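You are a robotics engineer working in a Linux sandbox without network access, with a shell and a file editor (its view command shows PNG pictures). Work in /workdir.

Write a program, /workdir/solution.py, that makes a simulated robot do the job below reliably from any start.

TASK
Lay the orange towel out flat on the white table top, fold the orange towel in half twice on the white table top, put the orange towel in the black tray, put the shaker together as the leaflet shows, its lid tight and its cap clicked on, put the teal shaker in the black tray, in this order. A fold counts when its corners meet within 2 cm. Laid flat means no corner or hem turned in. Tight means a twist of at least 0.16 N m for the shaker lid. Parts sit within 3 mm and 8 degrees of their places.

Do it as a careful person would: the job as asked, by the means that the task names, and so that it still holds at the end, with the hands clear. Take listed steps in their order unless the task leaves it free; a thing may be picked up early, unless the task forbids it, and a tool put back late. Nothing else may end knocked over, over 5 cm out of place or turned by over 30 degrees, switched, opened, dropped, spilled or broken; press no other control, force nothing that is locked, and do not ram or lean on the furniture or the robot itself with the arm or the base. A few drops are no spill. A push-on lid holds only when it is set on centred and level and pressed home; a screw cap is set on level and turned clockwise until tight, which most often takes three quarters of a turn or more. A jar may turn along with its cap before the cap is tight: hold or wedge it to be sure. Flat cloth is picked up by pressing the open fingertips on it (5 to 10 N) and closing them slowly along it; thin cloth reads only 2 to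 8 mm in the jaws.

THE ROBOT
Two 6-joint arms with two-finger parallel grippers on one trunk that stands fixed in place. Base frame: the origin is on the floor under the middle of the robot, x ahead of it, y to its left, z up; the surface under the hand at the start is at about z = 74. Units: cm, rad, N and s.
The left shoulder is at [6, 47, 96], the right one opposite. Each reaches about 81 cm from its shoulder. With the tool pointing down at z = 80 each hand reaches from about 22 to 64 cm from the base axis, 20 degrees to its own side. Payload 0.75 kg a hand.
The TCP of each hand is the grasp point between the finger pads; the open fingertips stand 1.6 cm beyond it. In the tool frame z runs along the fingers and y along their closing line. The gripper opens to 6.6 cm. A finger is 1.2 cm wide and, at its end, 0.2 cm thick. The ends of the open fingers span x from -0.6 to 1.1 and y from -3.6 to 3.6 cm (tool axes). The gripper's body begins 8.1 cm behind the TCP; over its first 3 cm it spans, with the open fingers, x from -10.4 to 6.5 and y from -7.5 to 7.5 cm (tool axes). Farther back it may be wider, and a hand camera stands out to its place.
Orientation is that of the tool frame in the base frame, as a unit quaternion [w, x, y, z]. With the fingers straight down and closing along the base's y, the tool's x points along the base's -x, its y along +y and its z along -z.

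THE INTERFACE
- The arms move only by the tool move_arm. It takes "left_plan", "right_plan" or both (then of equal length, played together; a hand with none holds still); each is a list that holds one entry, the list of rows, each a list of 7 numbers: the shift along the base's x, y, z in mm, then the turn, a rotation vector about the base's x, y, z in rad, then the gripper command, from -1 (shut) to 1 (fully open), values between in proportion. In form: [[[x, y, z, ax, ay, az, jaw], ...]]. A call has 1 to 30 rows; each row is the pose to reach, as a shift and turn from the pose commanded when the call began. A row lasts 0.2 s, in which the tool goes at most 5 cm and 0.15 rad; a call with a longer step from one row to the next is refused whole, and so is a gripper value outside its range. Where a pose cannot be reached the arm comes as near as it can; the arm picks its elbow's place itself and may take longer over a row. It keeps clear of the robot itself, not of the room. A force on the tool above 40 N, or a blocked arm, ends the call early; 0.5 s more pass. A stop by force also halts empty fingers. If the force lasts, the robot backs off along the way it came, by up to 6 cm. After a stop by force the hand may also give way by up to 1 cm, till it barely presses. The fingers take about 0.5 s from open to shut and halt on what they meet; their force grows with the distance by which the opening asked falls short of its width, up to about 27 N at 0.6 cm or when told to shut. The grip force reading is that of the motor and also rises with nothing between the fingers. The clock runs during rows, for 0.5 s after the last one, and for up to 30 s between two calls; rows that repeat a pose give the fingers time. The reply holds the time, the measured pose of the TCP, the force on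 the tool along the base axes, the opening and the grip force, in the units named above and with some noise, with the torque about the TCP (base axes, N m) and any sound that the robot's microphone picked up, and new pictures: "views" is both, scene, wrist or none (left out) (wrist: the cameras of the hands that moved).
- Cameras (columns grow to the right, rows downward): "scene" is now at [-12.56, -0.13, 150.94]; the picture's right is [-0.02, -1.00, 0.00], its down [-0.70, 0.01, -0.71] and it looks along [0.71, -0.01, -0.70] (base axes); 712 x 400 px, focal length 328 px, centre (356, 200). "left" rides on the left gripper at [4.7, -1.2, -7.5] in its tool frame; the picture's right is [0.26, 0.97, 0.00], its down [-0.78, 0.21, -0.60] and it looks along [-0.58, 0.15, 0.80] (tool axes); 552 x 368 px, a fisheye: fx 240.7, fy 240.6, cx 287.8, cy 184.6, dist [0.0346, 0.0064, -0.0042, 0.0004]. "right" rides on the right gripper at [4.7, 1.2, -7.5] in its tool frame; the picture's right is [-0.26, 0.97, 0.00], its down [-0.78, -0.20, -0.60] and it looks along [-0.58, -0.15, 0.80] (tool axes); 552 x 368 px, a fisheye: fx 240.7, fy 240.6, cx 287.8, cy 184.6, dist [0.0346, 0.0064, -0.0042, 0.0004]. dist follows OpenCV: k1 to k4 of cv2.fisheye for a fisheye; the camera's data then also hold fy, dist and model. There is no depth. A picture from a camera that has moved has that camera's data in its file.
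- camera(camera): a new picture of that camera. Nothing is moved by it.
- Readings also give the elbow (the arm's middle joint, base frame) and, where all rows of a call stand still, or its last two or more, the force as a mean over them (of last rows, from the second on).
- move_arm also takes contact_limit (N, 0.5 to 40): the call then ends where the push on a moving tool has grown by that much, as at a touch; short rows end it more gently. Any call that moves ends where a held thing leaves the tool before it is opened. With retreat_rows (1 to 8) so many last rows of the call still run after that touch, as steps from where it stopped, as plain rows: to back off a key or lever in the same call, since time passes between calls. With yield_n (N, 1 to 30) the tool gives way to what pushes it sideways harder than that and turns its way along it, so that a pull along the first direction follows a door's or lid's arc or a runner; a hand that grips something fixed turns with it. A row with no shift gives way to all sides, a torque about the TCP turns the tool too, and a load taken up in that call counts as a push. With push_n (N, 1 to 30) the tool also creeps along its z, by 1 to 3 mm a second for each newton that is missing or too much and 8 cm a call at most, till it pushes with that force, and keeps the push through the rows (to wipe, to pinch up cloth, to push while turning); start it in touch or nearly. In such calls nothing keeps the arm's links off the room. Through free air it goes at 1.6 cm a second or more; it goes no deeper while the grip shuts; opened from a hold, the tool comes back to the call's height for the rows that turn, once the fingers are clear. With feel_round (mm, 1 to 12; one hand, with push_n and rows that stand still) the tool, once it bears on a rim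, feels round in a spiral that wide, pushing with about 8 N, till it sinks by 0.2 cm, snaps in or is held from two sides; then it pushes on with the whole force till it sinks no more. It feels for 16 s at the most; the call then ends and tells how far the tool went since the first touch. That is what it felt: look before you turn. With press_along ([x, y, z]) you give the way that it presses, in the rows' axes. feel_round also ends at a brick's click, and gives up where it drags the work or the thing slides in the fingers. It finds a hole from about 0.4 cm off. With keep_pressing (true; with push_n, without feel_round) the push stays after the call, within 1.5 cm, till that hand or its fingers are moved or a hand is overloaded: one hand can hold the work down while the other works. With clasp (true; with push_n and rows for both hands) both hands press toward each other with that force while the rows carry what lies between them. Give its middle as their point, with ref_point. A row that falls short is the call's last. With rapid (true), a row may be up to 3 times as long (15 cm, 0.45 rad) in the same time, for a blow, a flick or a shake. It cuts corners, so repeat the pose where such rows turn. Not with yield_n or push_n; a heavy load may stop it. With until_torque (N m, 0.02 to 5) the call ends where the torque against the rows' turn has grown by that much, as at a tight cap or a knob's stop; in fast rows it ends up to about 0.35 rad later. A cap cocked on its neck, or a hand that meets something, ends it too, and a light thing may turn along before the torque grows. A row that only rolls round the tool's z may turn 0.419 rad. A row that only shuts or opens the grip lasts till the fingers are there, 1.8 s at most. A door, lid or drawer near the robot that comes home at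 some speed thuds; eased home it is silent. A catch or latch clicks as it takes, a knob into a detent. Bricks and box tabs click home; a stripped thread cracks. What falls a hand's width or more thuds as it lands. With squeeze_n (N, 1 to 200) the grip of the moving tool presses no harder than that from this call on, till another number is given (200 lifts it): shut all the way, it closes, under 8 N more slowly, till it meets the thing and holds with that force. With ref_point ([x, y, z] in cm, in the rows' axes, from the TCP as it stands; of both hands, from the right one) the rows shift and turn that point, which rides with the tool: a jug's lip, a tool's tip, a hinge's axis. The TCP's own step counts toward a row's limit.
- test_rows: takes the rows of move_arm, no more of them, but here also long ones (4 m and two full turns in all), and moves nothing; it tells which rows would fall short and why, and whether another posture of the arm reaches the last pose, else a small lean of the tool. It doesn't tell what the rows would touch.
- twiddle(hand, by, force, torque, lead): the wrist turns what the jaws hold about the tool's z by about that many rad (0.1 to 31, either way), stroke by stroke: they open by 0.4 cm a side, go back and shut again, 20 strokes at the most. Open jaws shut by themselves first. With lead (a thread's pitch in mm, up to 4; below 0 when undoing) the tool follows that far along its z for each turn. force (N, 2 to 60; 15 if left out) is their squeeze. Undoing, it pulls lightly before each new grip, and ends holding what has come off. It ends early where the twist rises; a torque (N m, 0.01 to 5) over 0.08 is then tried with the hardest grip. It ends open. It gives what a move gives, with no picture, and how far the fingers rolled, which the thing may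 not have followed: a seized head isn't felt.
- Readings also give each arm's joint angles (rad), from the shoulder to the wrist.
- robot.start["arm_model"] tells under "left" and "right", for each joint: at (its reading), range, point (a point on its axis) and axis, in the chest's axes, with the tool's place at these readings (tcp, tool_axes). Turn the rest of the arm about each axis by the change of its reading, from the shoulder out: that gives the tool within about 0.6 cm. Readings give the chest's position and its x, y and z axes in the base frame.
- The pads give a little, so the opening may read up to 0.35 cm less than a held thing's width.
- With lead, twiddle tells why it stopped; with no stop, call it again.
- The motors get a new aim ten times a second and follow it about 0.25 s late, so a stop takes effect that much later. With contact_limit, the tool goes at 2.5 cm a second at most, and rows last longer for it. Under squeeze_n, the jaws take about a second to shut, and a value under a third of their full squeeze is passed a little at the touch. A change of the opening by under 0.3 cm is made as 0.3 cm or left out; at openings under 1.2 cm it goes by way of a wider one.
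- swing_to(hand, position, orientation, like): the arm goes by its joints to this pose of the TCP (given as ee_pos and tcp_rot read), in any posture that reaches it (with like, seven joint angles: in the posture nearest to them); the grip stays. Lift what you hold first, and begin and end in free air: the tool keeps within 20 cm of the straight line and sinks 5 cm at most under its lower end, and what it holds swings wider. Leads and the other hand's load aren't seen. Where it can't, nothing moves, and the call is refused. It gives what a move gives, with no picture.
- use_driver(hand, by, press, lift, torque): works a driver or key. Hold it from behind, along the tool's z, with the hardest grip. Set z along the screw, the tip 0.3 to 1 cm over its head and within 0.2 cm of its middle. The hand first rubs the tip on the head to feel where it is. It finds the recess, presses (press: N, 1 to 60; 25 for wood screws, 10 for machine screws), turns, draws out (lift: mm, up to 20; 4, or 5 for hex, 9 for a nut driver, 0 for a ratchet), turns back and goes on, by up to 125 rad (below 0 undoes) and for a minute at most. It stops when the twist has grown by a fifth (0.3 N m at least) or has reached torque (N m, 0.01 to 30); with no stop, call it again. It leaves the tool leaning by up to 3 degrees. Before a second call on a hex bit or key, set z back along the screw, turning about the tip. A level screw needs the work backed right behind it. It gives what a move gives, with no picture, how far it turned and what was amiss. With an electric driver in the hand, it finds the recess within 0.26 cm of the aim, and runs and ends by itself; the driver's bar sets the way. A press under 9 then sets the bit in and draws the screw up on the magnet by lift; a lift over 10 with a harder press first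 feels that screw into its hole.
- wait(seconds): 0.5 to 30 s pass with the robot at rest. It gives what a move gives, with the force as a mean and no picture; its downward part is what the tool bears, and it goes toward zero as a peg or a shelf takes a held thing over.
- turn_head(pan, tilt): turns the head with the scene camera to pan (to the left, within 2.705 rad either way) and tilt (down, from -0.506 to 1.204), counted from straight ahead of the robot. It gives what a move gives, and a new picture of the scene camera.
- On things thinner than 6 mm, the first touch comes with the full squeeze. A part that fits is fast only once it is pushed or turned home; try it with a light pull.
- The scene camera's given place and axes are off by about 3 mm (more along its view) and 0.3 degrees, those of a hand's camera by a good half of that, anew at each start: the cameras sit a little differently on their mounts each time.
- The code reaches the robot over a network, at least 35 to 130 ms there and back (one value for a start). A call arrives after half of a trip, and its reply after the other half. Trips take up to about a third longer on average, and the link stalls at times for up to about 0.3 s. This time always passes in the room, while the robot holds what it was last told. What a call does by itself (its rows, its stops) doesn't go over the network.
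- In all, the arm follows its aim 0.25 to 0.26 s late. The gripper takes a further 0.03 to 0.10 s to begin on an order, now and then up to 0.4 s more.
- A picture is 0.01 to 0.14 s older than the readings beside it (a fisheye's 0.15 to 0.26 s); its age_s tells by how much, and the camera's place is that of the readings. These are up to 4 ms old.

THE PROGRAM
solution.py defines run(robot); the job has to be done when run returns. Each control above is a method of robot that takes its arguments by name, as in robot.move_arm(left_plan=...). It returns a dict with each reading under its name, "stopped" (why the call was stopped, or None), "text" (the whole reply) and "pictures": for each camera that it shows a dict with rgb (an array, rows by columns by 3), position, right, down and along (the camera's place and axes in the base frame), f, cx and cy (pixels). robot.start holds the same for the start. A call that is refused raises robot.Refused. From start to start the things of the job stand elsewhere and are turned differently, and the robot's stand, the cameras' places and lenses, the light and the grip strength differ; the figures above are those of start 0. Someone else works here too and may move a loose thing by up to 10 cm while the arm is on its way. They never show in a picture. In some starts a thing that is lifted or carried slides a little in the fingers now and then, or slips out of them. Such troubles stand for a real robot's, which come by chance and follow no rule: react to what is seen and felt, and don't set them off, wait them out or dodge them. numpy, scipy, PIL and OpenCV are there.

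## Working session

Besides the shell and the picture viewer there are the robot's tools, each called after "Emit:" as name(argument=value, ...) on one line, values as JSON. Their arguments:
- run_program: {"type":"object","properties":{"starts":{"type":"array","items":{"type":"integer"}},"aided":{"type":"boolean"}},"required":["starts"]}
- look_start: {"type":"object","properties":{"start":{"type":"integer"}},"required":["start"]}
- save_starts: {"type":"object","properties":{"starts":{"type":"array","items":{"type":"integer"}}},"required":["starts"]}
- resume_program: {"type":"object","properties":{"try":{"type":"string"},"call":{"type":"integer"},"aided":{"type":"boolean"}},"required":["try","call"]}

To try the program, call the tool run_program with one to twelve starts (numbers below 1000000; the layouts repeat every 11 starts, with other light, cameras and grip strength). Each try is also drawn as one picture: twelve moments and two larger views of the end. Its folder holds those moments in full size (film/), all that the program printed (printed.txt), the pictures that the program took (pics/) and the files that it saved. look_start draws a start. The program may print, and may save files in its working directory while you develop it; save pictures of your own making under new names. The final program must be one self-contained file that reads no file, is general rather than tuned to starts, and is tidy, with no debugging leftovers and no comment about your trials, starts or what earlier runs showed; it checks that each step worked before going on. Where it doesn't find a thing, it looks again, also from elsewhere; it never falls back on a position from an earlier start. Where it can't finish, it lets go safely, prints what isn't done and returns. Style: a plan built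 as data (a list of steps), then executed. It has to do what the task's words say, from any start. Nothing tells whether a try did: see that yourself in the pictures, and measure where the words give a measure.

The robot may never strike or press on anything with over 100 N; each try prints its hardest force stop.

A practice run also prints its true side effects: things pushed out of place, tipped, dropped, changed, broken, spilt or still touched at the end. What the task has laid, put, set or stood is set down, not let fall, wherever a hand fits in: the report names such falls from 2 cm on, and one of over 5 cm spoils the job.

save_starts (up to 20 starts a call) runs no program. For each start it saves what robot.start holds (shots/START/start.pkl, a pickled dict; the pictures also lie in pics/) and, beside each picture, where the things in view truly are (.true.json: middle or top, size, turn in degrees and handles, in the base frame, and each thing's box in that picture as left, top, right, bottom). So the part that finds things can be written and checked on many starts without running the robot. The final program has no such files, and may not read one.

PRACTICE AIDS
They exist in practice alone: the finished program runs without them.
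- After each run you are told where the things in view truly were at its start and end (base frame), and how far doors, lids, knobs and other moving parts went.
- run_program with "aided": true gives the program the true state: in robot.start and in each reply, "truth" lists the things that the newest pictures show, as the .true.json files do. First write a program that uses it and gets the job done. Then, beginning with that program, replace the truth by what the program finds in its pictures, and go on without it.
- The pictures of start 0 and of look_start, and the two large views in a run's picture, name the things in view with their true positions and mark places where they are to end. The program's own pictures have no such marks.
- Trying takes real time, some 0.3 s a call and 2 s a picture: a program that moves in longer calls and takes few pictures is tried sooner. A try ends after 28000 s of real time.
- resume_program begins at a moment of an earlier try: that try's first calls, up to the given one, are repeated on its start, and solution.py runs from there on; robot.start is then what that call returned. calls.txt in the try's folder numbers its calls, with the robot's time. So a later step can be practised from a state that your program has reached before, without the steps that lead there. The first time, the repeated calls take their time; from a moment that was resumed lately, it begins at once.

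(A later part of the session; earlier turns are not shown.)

View /workdir/tmp/m.png

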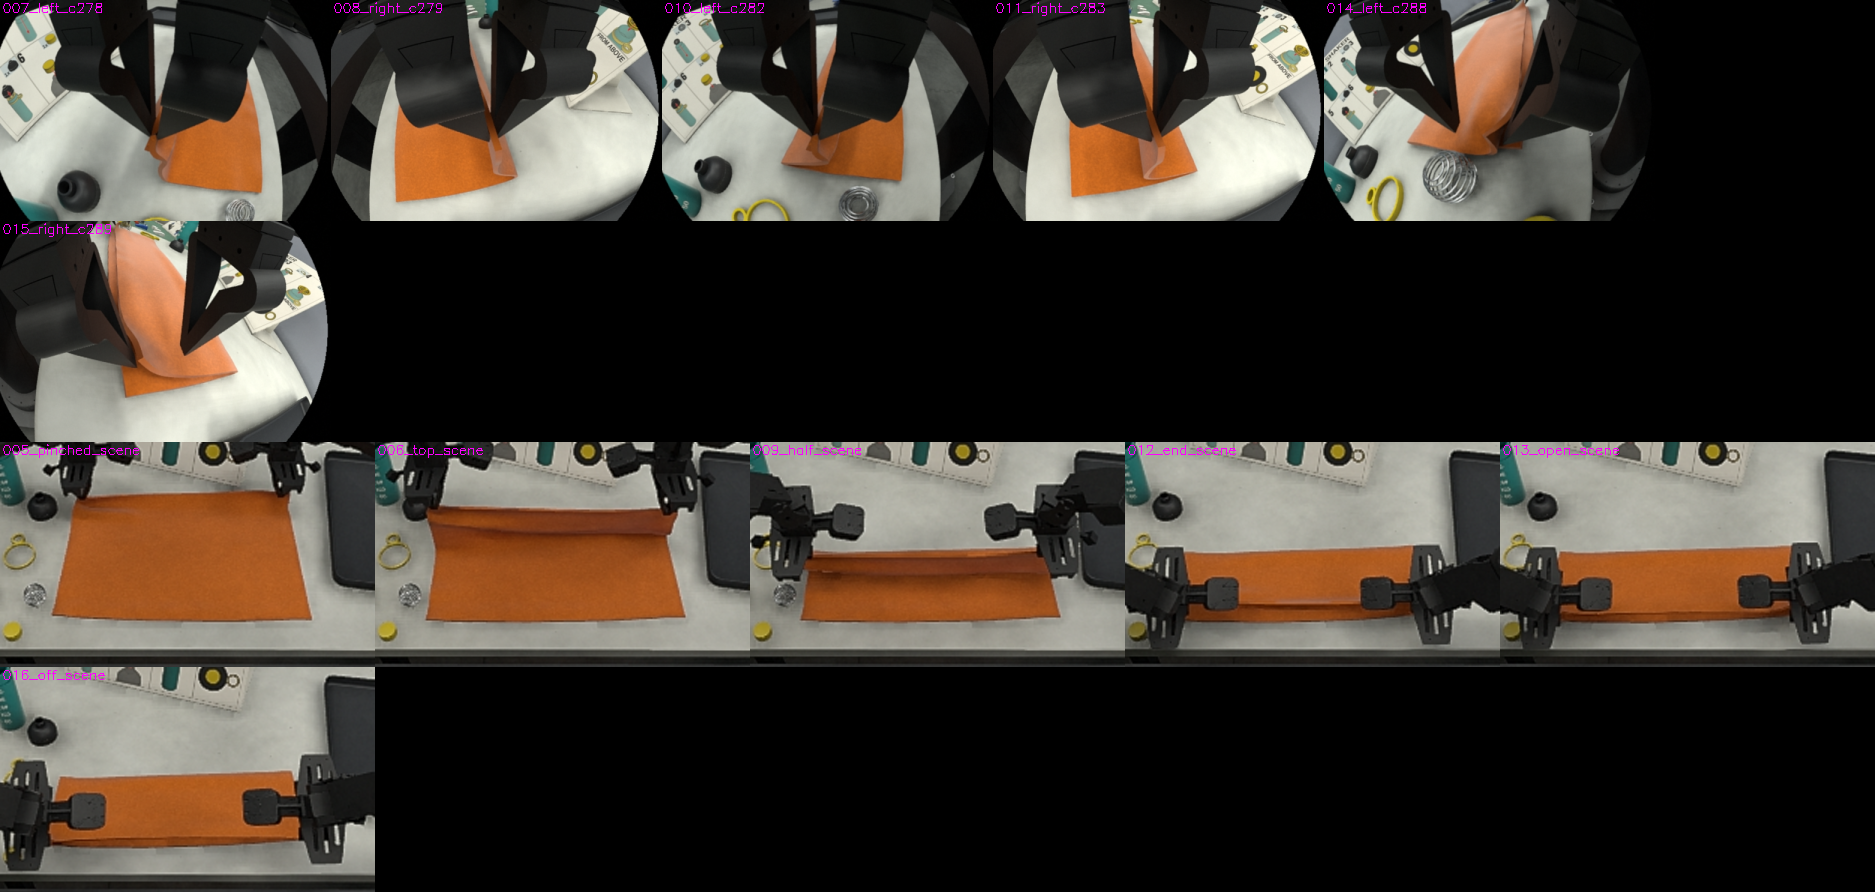

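```bash
cd /workdir && wc -l src/*.py dev/*.py
```

```text
   166 src/a_core.py
   351 src/b_rig.py
   222 src/c_see.py
   187 src/d_bench.py
   196 src/e_parts.py
   141 src/f_towel.py
   397 src/g_cloth.py
    15 src/h_plan.py
    35 dev/base0.py
    62 dev/base1.py
    17 dev/brief.py
     3 dev/build.py
    13 dev/cam0.py
    34 dev/common.py
    19 dev/dry.py
    90 dev/harness.py
     7 dev/last.py
    23 dev/lib.py
    20 dev/mos.py
     8 dev/pairs.py
     5 dev/show.py
    52 dev/tw.py
     8 dev/two.py
    41 dev/x1.py
    19 dev/x2.py
    11 dev/x3.py
     6 dev/x4.py
    81 dev/x5.py
     6 dev/x6.py
   103 dev/x7.py
    97 dev/x7_old.py
  2435 total
```

```bash
cd /workdir && cat src/a_core.py src/b_rig.py
```

```text
"""Spread, fold and stow a towel, then build a shaker and stow it, with two arms.

Units are cm, N and degrees (joints: rad) in the robot's base frame. The job is the
list PLAN at the end of this file; run() executes it step by step.
"""
import itertools

import cv2
import numpy as np
from scipy import ndimage
from scipy.optimize import least_squares
from scipy.spatial.transform import Rotation

UP = np.array([0.0, 0.0, 1.0])
FINGERS_DOWN = np.diag([-1.0, 1.0, -1.0])
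TIP = 1.6                 # the fingertips stand this far beyond the TCP
PAD = 0.25                # the middle of the pads lies this far along the tool's x
TIPS = np.array([PAD, 0.0, TIP])
FULL_OPENING = 6.6


class Trouble(Exception):
    """A step cannot be finished."""


# ---------------------------------------------------------------- geometry

def unit(v):
    v = np.asarray(v, float)
    return v / np.maximum(np.linalg.norm(v, axis=-1, keepdims=True), 1e-12)


def norm(v):
    return float(np.linalg.norm(v))


def expm(rotvec):
    return cv2.Rodrigues(np.asarray(rotvec, float))[0]


def logm(R):
    return Rotation.from_matrix(R).as_rotvec()


def turn(axis, degrees):
    return expm(unit(axis) * np.radians(degrees))


def heading(degrees):
    return np.array([np.cos(np.radians(degrees)), np.sin(np.radians(degrees)), 0.0])


def bearing(v):
    return float(np.degrees(np.arctan2(v[1], v[0])))


def wrap(degrees, period=360.0):
    return (degrees + period / 2) % period - period / 2


def at(point, z):
    return np.array([point[0], point[1], z], float)


def tool(yaw=0.0, lean=0.0, toward=None):
    """Fingers down, hand camera looking along `yaw`, fingertips leant toward a bearing."""
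    side = heading((yaw if toward is None else toward) - 90)
    return turn(side, lean) @ turn(UP, yaw) @ FINGERS_DOWN


# ---------------------------------------------------------------- cameras

class View:
    """A picture together with the pose and the lens of its camera."""

    def __init__(self, picture, position=None, axes=None, hand=None):
        self.picture, self.hand, self.labels = picture, hand, None
        self.rgb = np.ascontiguousarray(picture["rgb"], np.uint8)
        self.p = np.array(picture["position"], float) if position is None else position
        self.R = camera_axes(picture) if axes is None else axes
        self.focal = np.array([picture["f"], picture.get("fy", picture["f"])], float)
        self.centre = np.array([picture["cx"], picture["cy"]], float) - 0.5
        self.fisheye = picture.get("model") == "fisheye"
        self.dist = np.array(picture["dist"], float) if self.fisheye else None

    def _bend(self, angle):
        return angle * np.polyval(np.r_[self.dist[::-1], 1.0], angle ** 2)

    def project(self, points):
        q = (np.asarray(points, float) - self.p) @ self.R
        if not self.fisheye:
            return q[..., :2] / np.maximum(q[..., 2:], 1e-6) * self.focal + self.centre
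        r = np.maximum(np.hypot(q[..., 0], q[..., 1]), 1e-9)
        scale = self._bend(np.minimum(np.arctan2(r, q[..., 2]), 1.7)) / r
        return q[..., :2] * scale[..., None] * self.focal + self.centre

    def own_rays(self, pixels):
        xy = (np.asarray(pixels, float) - self.centre) / self.focal
        if not self.fisheye:
            return unit(np.concatenate([xy, np.ones_like(xy[..., :1])], -1))
        r = np.maximum(np.linalg.norm(xy, axis=-1, keepdims=True), 1e-9)
        angles = np.linspace(0, 1.6, 400)
        angle = np.interp(r, self._bend(angles), angles)
        return np.concatenate([xy / r * np.sin(angle), np.cos(angle)], -1)

    def rays(self, pixels):
        return self.own_rays(pixels) @ self.R.T

    def on_level(self, pixels, z):
        """Where the rays through these pixels meet the level plane at height z."""
        d = self.rays(pixels)
        return self.p + d * ((z - self.p[2]) / np.minimum(d[..., 2:], -1e-3))

    def sample(self, image, pixels):
        grid = np.asarray(pixels, np.float32).reshape(-1, pixels.shape[-2], 2)
        out = cv2.remap(image, grid, None, cv2.INTER_LINEAR, borderMode=cv2.BORDER_CONSTANT)
        return out.reshape(pixels.shape[:-1] + image.shape[2:])


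def camera_axes(picture):
    axes = np.array([picture["right"], picture["down"], picture["along"]], float).T
    return Rotation.from_matrix(axes).as_matrix()


# ---------------------------------------------------------------- arms

class Kinematics:
    """The arm as its motors read it."""

    def __init__(self, model, chest):
        self.used = [i for i, a in enumerate(model["axis"]) if norm(a) > 0.5]
        self.zero = np.array(model["at"])[self.used]
        self.points = np.array(model["point"])[self.used] + chest
        self.axes = unit(np.array(model["axis"])[self.used])
        self.tcp = np.array(model["tcp"]) + chest
        self.R = Rotation.from_matrix(np.array(model["tool_axes"]).T).as_matrix()
        self.low, self.high = (np.array(model["range"])[self.used] + [0.02, -0.02]).T
        self.low[2] = 0.48        # the elbow stays short of stretched
        self.shoulder = self.points[1]

    def forward(self, q):
        R, t, axes, points = np.eye(3), np.zeros(3), [], []
        for axis, point, angle in zip(self.axes, self.points, q - self.zero):
            axes.append(R @ axis)
            points.append(R @ point + t)
            Q = expm(axis * angle)
            t, R = t + R @ (point - Q @ point), R @ Q
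        p, axes = R @ self.tcp + t, np.array(axes)
        return p, R @ self.R, np.vstack([np.cross(axes, p - np.array(points)).T, axes.T])

    def inverse(self, p, R, q, offsets):
        """Joint angles near q that give this pose, or None."""
        for _ in range(50):
            p1, R1, J = self.forward(q + offsets)
            miss = np.r_[p - p1, 20 * logm(R @ R1.T)]
            if norm(miss) < 0.005:
                return q
            J[3:] *= 20
            step = J.T @ np.linalg.solve(J @ J.T + 0.5 * np.eye(6), miss)
            q = np.clip(q + step * min(1, 0.3 / max(abs(step).max(), 1e-9)), self.low, self.high)
        return q if norm(miss) < 0.1 else None

    def levers(self, q):
        """How far the hand's weight hangs out from each joint, in m."""
        _, R, J = self.forward(q)
        return (J[:3] + np.cross(J[3:].T, -12 * R[:, 2] - 2 * R[:, 0]).T)[2] / 100


class Arm:
    """One arm: its readings, its calibration and the friction in its joints."""

    BAND = np.array([4.0, 12.0, 8.5, 2.0, 2.4, 4.5]) * 1e-3    # dead band of each joint
    SAG = np.array([0.0, 42.0, 35.0, 0.0, 0.0, 0.0]) * 1e-3    # droop per metre of lever

    def __init__(self, side, start):
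        self.side = side
        self.sign = 1.0 if side == "left" else -1.0
        self.kin = Kinematics(start["arm_model"][side], np.array(start["chest position"]))
        self.offsets, self.shift = np.zeros(6), np.zeros(3)
        self.read(start)
        self.aim = self.q + self.sag(self.q)
        self.jaw = 1.0
        picture = start["pictures"][side]
        p, R = self.pose()
        self.camera_p, self.camera_R = R.T @ (picture["position"] - p), R.T @ camera_axes(picture)

    def read(self, reply):
        self.q = np.array(reply[self.side + "_joint angles"])[self.kin.used]
        self.opening = reply[self.side + "_opening"]

    def sag(self, q):
        return self.SAG * self.kin.levers(q)

    def pose(self, q=None):
        p, R, _ = self.kin.forward((self.q if q is None else q) + self.offsets)
        return p + self.shift, R

    @property
    def p(self):
        return self.pose()[0]

    @property
    def R(self):
        return self.pose()[1]

    def solve(self, p, R, q=None):
        if q is None:
            away = p - self.kin.shoulder
            q = np.array([-self.sign * np.arctan2(away[1], away[0]), 0.3, 1.3, 0.0, 1.3, 0.0])
            R0 = self.kin.forward(q)[1]
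            q[5] = self.kin.forward(q)[2][3:, 5] @ logm(R @ R0.T)
        return self.kin.inverse(p - self.shift, R, q, self.offsets)

    def outward(self, p):
        return bearing(p[:2] - self.kin.shoulder[:2])

    def reaches(self, p, R, spare=1.0):
        """Whether the arm gets there with this much to spare, and without a straight wrist."""
        p = np.asarray(p, float)
        q = self.solve(p + spare * unit(p - self.kin.shoulder), R)
        return q is not None and abs(q[4]) > 0.22

    def touching(self, point, yaw=None):
        """The most upright pose that has the fingertips at this point."""
        outward = self.outward(point)
        for lean in range(0, 91, 3):
            R = tool(outward if yaw is None else yaw, lean, outward)
            if self.reaches(point - R @ TIPS, R):
                return point - R @ TIPS, R
        raise Trouble(f"the {self.side} hand cannot reach {np.round(point)}")

    @property
    def tips(self):
        return self.p + self.R @ TIPS

    def view(self, picture, q=None):
        p, R = self.pose(q)
        opening = self.opening if q is None else FULL_OPENING
        return View(picture, p + R @ self.camera_p, R @ self.camera_R, (p, R, opening))

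    def route(self, poses):
        """From here through these poses: in straight lines, or by the joints where the arm cannot follow those."""
        route, q = [self.pose()], self.q
        for p, R in poses:
            p, end = np.asarray(p, float), q
            for pose in glide([route[-1], (p, R)], 12):
                end = None if end is None else self.solve(*pose, end)
            if end is None:
                end = self.solve(p, R)
                if end is None:
                    raise Trouble(f"the {self.side} hand cannot reach {np.round(p)}")
                route += [self.pose(q + share * (end - q)) for share in np.arange(1, 10) / 10]
            route.append((p, R))
            q = end
        return route

    def aims(self, path):
        """Joint commands that make the tool follow the path in spite of droop and friction."""
        q, rest = self.q, self.q
        slack = np.clip((self.aim - q - self.sag(q)) / self.BAND, -1, 1)
        aims = []
        for p, R, _ in path:
            q = self.solve(p, R, q)
            if q is None:
                raise Trouble(f"the {self.side} hand cannot reach {np.round(p)}")
            moves = abs(q - rest) > 0.0008
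            slack, rest = np.where(moves, np.sign(q - rest), slack), np.where(moves, q, rest)
            aims.append(rest + self.sag(rest) + self.BAND * slack)
        return aims

    def rows(self, aims, jaws):
        p0, R0, _ = self.kin.forward(self.aim)
        poses = [self.kin.forward(aim) for aim in aims]
        return [[float(v) for v in np.r_[10 * (p - p0), logm(R @ R0.T), jaw]]
                for (p, R, _), jaw in zip(poses, jaws)]

    def loosen(self):
        """In free air the command lies within the dead band of the reading."""
        rest = self.q + self.sag(self.q)
        self.aim = rest + np.clip(self.aim - rest, -self.BAND, self.BAND)


def jaw_for(opening):
    return float(np.clip(2 * opening / FULL_OPENING - 1, -1, 1))


def rows_needed(poses, speed):
    length = sum(norm(b[0] - a[0]) for a, b in zip(poses, poses[1:]))
    angle = sum(norm(logm(b[1] @ a[1].T)) for a, b in zip(poses, poses[1:]))
    return int(np.ceil(1.25 * max(length / (0.2 * speed), angle / 0.1, 0.7)))


def glide(poses, count):
    """`count` poses along the polyline through these, easing in and out."""
    spans = [max(norm(b[0] - a[0]), 25 * norm(logm(b[1] @ a[1].T)), 1e-6)
             for a, b in zip(poses, poses[1:])]
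    marks = np.r_[0, np.cumsum(spans)] / sum(spans)
    t = (np.arange(count) + 0.5) / count
    pace = np.minimum(1, np.minimum(t, 1 - t) / 0.18 + 0.05)
    out = []
    for s in np.cumsum(pace) / pace.sum():
        k = min(np.searchsorted(marks, s) - 1, len(spans) - 1)
        u = (s - marks[k]) / (marks[k + 1] - marks[k])
        (p0, R0), (p1, R1) = poses[k], poses[k + 1]
        out.append((p0 + u * (p1 - p0), expm(u * logm(R1 @ R0.T)) @ R0))
    return out


class Rig:
    """The robot, moved in calibrated coordinates."""

    def __init__(self, robot):
        self.robot = robot
        self.left, self.right = Arm("left", robot.start), Arm("right", robot.start)
        self.arms = (self.left, self.right)
        self.scene_shift, self.scene_turn = np.zeros(3), np.eye(3)
        self.reply = robot.start

    def other(self, arm):
        return self.right if arm is self.left else self.left

    def call(self, name, **arguments):
        try:
            self.reply = getattr(self.robot, name)(**arguments)
        except self.robot.Refused as refusal:
            raise Trouble(f"{name} was refused: {refusal}")
        for arm in self.arms:
            arm.read(self.reply)
        return self.reply

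    def send(self, commands, free=True, **options):
        """Play joint commands, {arm: (aims, jaws)}; tell whether all rows ran."""
        count = max(len(aims) for aims, _ in commands.values())
        for first in range(0, count, 30):
            steps = range(first, min(first + 30, count))
            parts = {arm: ([aims[min(k, len(aims) - 1)] for k in steps],
                           [jaws[min(k, len(jaws) - 1)] for k in steps])
                     for arm, (aims, jaws) in commands.items()}
            plans = {arm.side + "_plan": [arm.rows(*part)] for arm, part in parts.items()}
            stopped = self.call("move_arm", **plans, **options)["stopped"]
            for arm, (aims, jaws) in parts.items():
                arm.aim = arm.q + arm.sag(arm.q) if stopped else aims[-1]
                arm.jaw = jaws[-1]
            if stopped:
                return False
        for arm in commands:
            if free:
                arm.loosen()
        return True

    def follow(self, routes, speed=12.0, opening=None, hold=1, free=True, **options):
        """Move the hands together, each through its list of (position, axes)."""
        routes = {arm: arm.route(poses) for arm, poses in routes.items()}
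        count = max(rows_needed(poses, speed) for poses in routes.values())
        for _ in range(4):
            commands = {}
            for arm, poses in routes.items():
                jaw = arm.jaw if opening is None else jaw_for(opening)
                path = [(p, R, jaw) for p, R in glide(poses, count)]
                path += path[-1:] * hold
                commands[arm] = (arm.aims(path), [jaw] * len(path))
            if all(self.steps_fit(arm, aims) for arm, (aims, _) in commands.items()):
                break
            count = int(count * 1.4) + 1
        return self.send(commands, free, **options)

    @staticmethod
    def steps_fit(arm, aims):
        poses = [arm.kin.forward(aim) for aim in [arm.aim] + aims]
        return all(norm(b[0] - a[0]) < 4.8 and norm(logm(b[1] @ a[1].T)) < 0.145
                   for a, b in zip(poses, poses[1:]))

    def move(self, arm, p=None, R=None, **options):
        pose = (arm.p if p is None else p, arm.R if R is None else R)
        return self.follow({arm: [pose]}, **options)

    def settle(self, arm, p, R, within=0.08, **options):
        """Move there and correct until the readings agree."""
        for _ in range(4):
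            if not self.move(arm, p, R, **options):
                return False
            if norm(arm.p - p) < within and norm(logm(arm.R @ R.T)) < 0.012:
                break
        return True

    def grip(self, arms, opening, rows=1, **options):
        """Change only the opening, over so many rows."""
        commands = {}
        for arm in arms:
            jaws = np.linspace(arm.jaw, jaw_for(opening), rows + 1)[1:]
            commands[arm] = ([arm.aim] * (rows + 2), list(jaws))
        return self.send(commands, free=False, **options)

    def picture(self, camera):
        return self.robot.camera(camera=camera)["pictures"][camera]

    def look(self, arm):
        return arm.view(self.picture(arm.side))

    def scene(self, picture=None):
        picture = picture or self.picture("scene")
        return View(picture, picture["position"] + self.scene_shift,
                    self.scene_turn @ camera_axes(picture))


# ---------------------------------------------------------------- calibration

TABLE = 74.0              # the calibrated frame is tied to the table top by touch


def features(view):
    grey = cv2.cvtColor(view.rgb, cv2.COLOR_RGB2GRAY)
    dark = (grey < 0.3 * np.percentile(grey, 90)).astype(np.uint8)
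    robot_body = cv2.morphologyEx(dark, cv2.MORPH_OPEN, np.ones((21 if view.fisheye else 13,) * 2))
    sift = cv2.SIFT_create(contrastThreshold=0.015)
    points, codes = sift.detectAndCompute(grey, 1 - cv2.dilate(robot_body, np.ones((9, 9))))
    if len(points) < 2:
        return np.zeros((0, 3)), np.zeros((0, 128))
    pixels = np.array([point.pt for point in points]) - 0.25
    return view.own_rays(pixels), np.sqrt(codes / codes.sum(1, keepdims=True))


def match_views(views):
    """Pairs of rays, in camera axes, that two pictures have to the same spot."""
    found = [features(view) for view in views]
    pairs = []
    for i, j in itertools.combinations(range(len(views)), 2):
        (rays_i, codes_i), (rays_j, codes_j) = found[i], found[j]
        if min(len(rays_i), len(rays_j)) < 2:
            continue
        a, b = rays_i @ views[i].R.T, rays_j @ views[j].R.T
        spots = views[i].p + a * (TABLE + 3 - views[i].p[2]) / np.minimum(a[:, 2:], -0.05)
        near = unit(spots - views[j].p) @ b.T > np.cos(np.radians(22))
        likeness = np.where(near, codes_i @ codes_j.T, 0)
        best = likeness.argmax(1)
        second, first = np.sqrt(np.maximum(2 - 2 * np.sort(likeness, 1)[:, -2:], 0)).T
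        mutual = likeness.argmax(0)[best] == np.arange(len(a))
        for k in np.nonzero(mutual & (first < 0.75 * second) & (first < 0.49))[0]:
            pairs.append((i, j, rays_i[k], rays_j[best[k]]))
    return [np.array(column) for column in zip(*pairs)]


def fingertips(arm, pictures):
    """The sharp corners of the open fingers: (place in the tool frame, pixel)."""
    light = np.max([p["rgb"].mean(2) / np.percentile(p["rgb"], 90) for p in pictures], 0).astype(np.float32)
    view = View(pictures[0], arm.camera_p, arm.camera_R)
    steps = np.arange(-13, 13, 0.2)
    for side in (-1, 1):
        corner = np.array([0.83, side * 3.35, TIP])
        guess = view.project(corner)
        way = unit(guess - view.project(corner + [-0.6, side * 0.15, -0.8]))
        grid = guess + np.stack(np.meshgrid(steps, steps), -1)
        patch = view.sample(light, grid)
        dark = grid[patch < np.percentile(patch, [3, 80]).mean()]
        yield corner, dark[dark @ way > (dark @ way).max() - 0.5].mean(0)


class Calibration:
    """Joint offsets and camera mounts, from what the cameras see in common and from touches."""

    HAND = np.r_[np.radians([1.5, 1, 1, 3, 3, 3]), [0.3] * 3, np.radians([0.2] * 3), [0.12] * 3]
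    SPREAD = np.r_[HAND, HAND, np.radians([0.3] * 3), [0.3] * 3]

    def __init__(self, rig, shots, scene_picture):
        self.rig, self.shots, self.scene_picture = rig, shots, scene_picture
        self.mounts = [(arm.camera_p, arm.camera_R) for arm in rig.arms]
        self.touches = []
        self.tips = []
        for arm in rig.arms:
            own = [picture for owner, _, picture in shots if owner is arm]
            self.tips += [(arm, own[0], corner, pixel) for corner, pixel in fingertips(arm, own)]
        self.x = np.zeros(len(self.SPREAD))
        self.pairs = match_views(self.views())
        if not self.pairs:
            raise Trouble("the cameras see nothing in common")

    def views(self):
        return [arm.view(picture, q) for arm, q, picture in self.shots] + [self.rig.scene(self.scene_picture)]

    def adopt(self, x):
        x = x * self.SPREAD
        for arm, (p, R), own in zip(self.rig.arms, self.mounts, x[:30].reshape(2, 15)):
            arm.offsets, arm.shift = own[:6], own[6:9]
            arm.camera_R, arm.camera_p = expm(own[9:12]) @ R, p + own[12:]
        self.rig.scene_turn, self.rig.scene_shift = expm(x[30:33]), x[33:]

    def misses(self, x):
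        """By how many pixels each pair of rays fails to meet."""
        self.adopt(x)
        views = self.views()
        places, axes = np.array([v.p for v in views]), np.array([v.R for v in views])
        i, j, a, b = self.pairs
        a, b = np.einsum("nij,nj->ni", axes[i], a), np.einsum("nij,nj->ni", axes[j], b)
        base = unit(places[j] - places[i])
        na, nb = np.cross(base, a), np.cross(base, b)
        return 240 * (na * b).sum(1) / np.sqrt((na ** 2).sum(1) + (nb ** 2).sum(1) + 1e-9)

    def fit(self, scales):
        def residuals(x):
            seen = self.misses(x) * weights
            felt = [(lowest_tip(*arm.pose(q), 0.0) - TABLE) / 0.03 for arm, q in self.touches]
            tips = [View(picture, arm.camera_p, arm.camera_R).project(corner) - pixel
                    for arm, picture, corner, pixel in self.tips]
            return np.r_[seen, felt, np.ravel(tips) / 0.6, x]

        for scale in scales:
            weights = 1 / (1 + (self.misses(self.x) / scale) ** 2) / max(scale, 1.5)
            self.x = least_squares(residuals, self.x, max_nfev=3).x
        good = abs(self.misses(self.x)) < 1.2
        owners = np.array([arm.side for arm, _, _ in self.shots] + ["scene"])
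        return {side: int((good & ((owners[self.pairs[0]] == side) | (owners[self.pairs[1]] == side))).sum())
                for side in ("left", "right", "scene")}


def lowest_tip(p, R, opening):
    """The height of the lowest corner of the fingertips."""
    return p[2] + TIP * R[2, 2] + min(0.83 * R[2, 0], -0.3 * R[2, 0]) - (opening / 2 + 0.2) * abs(R[2, 1])
```

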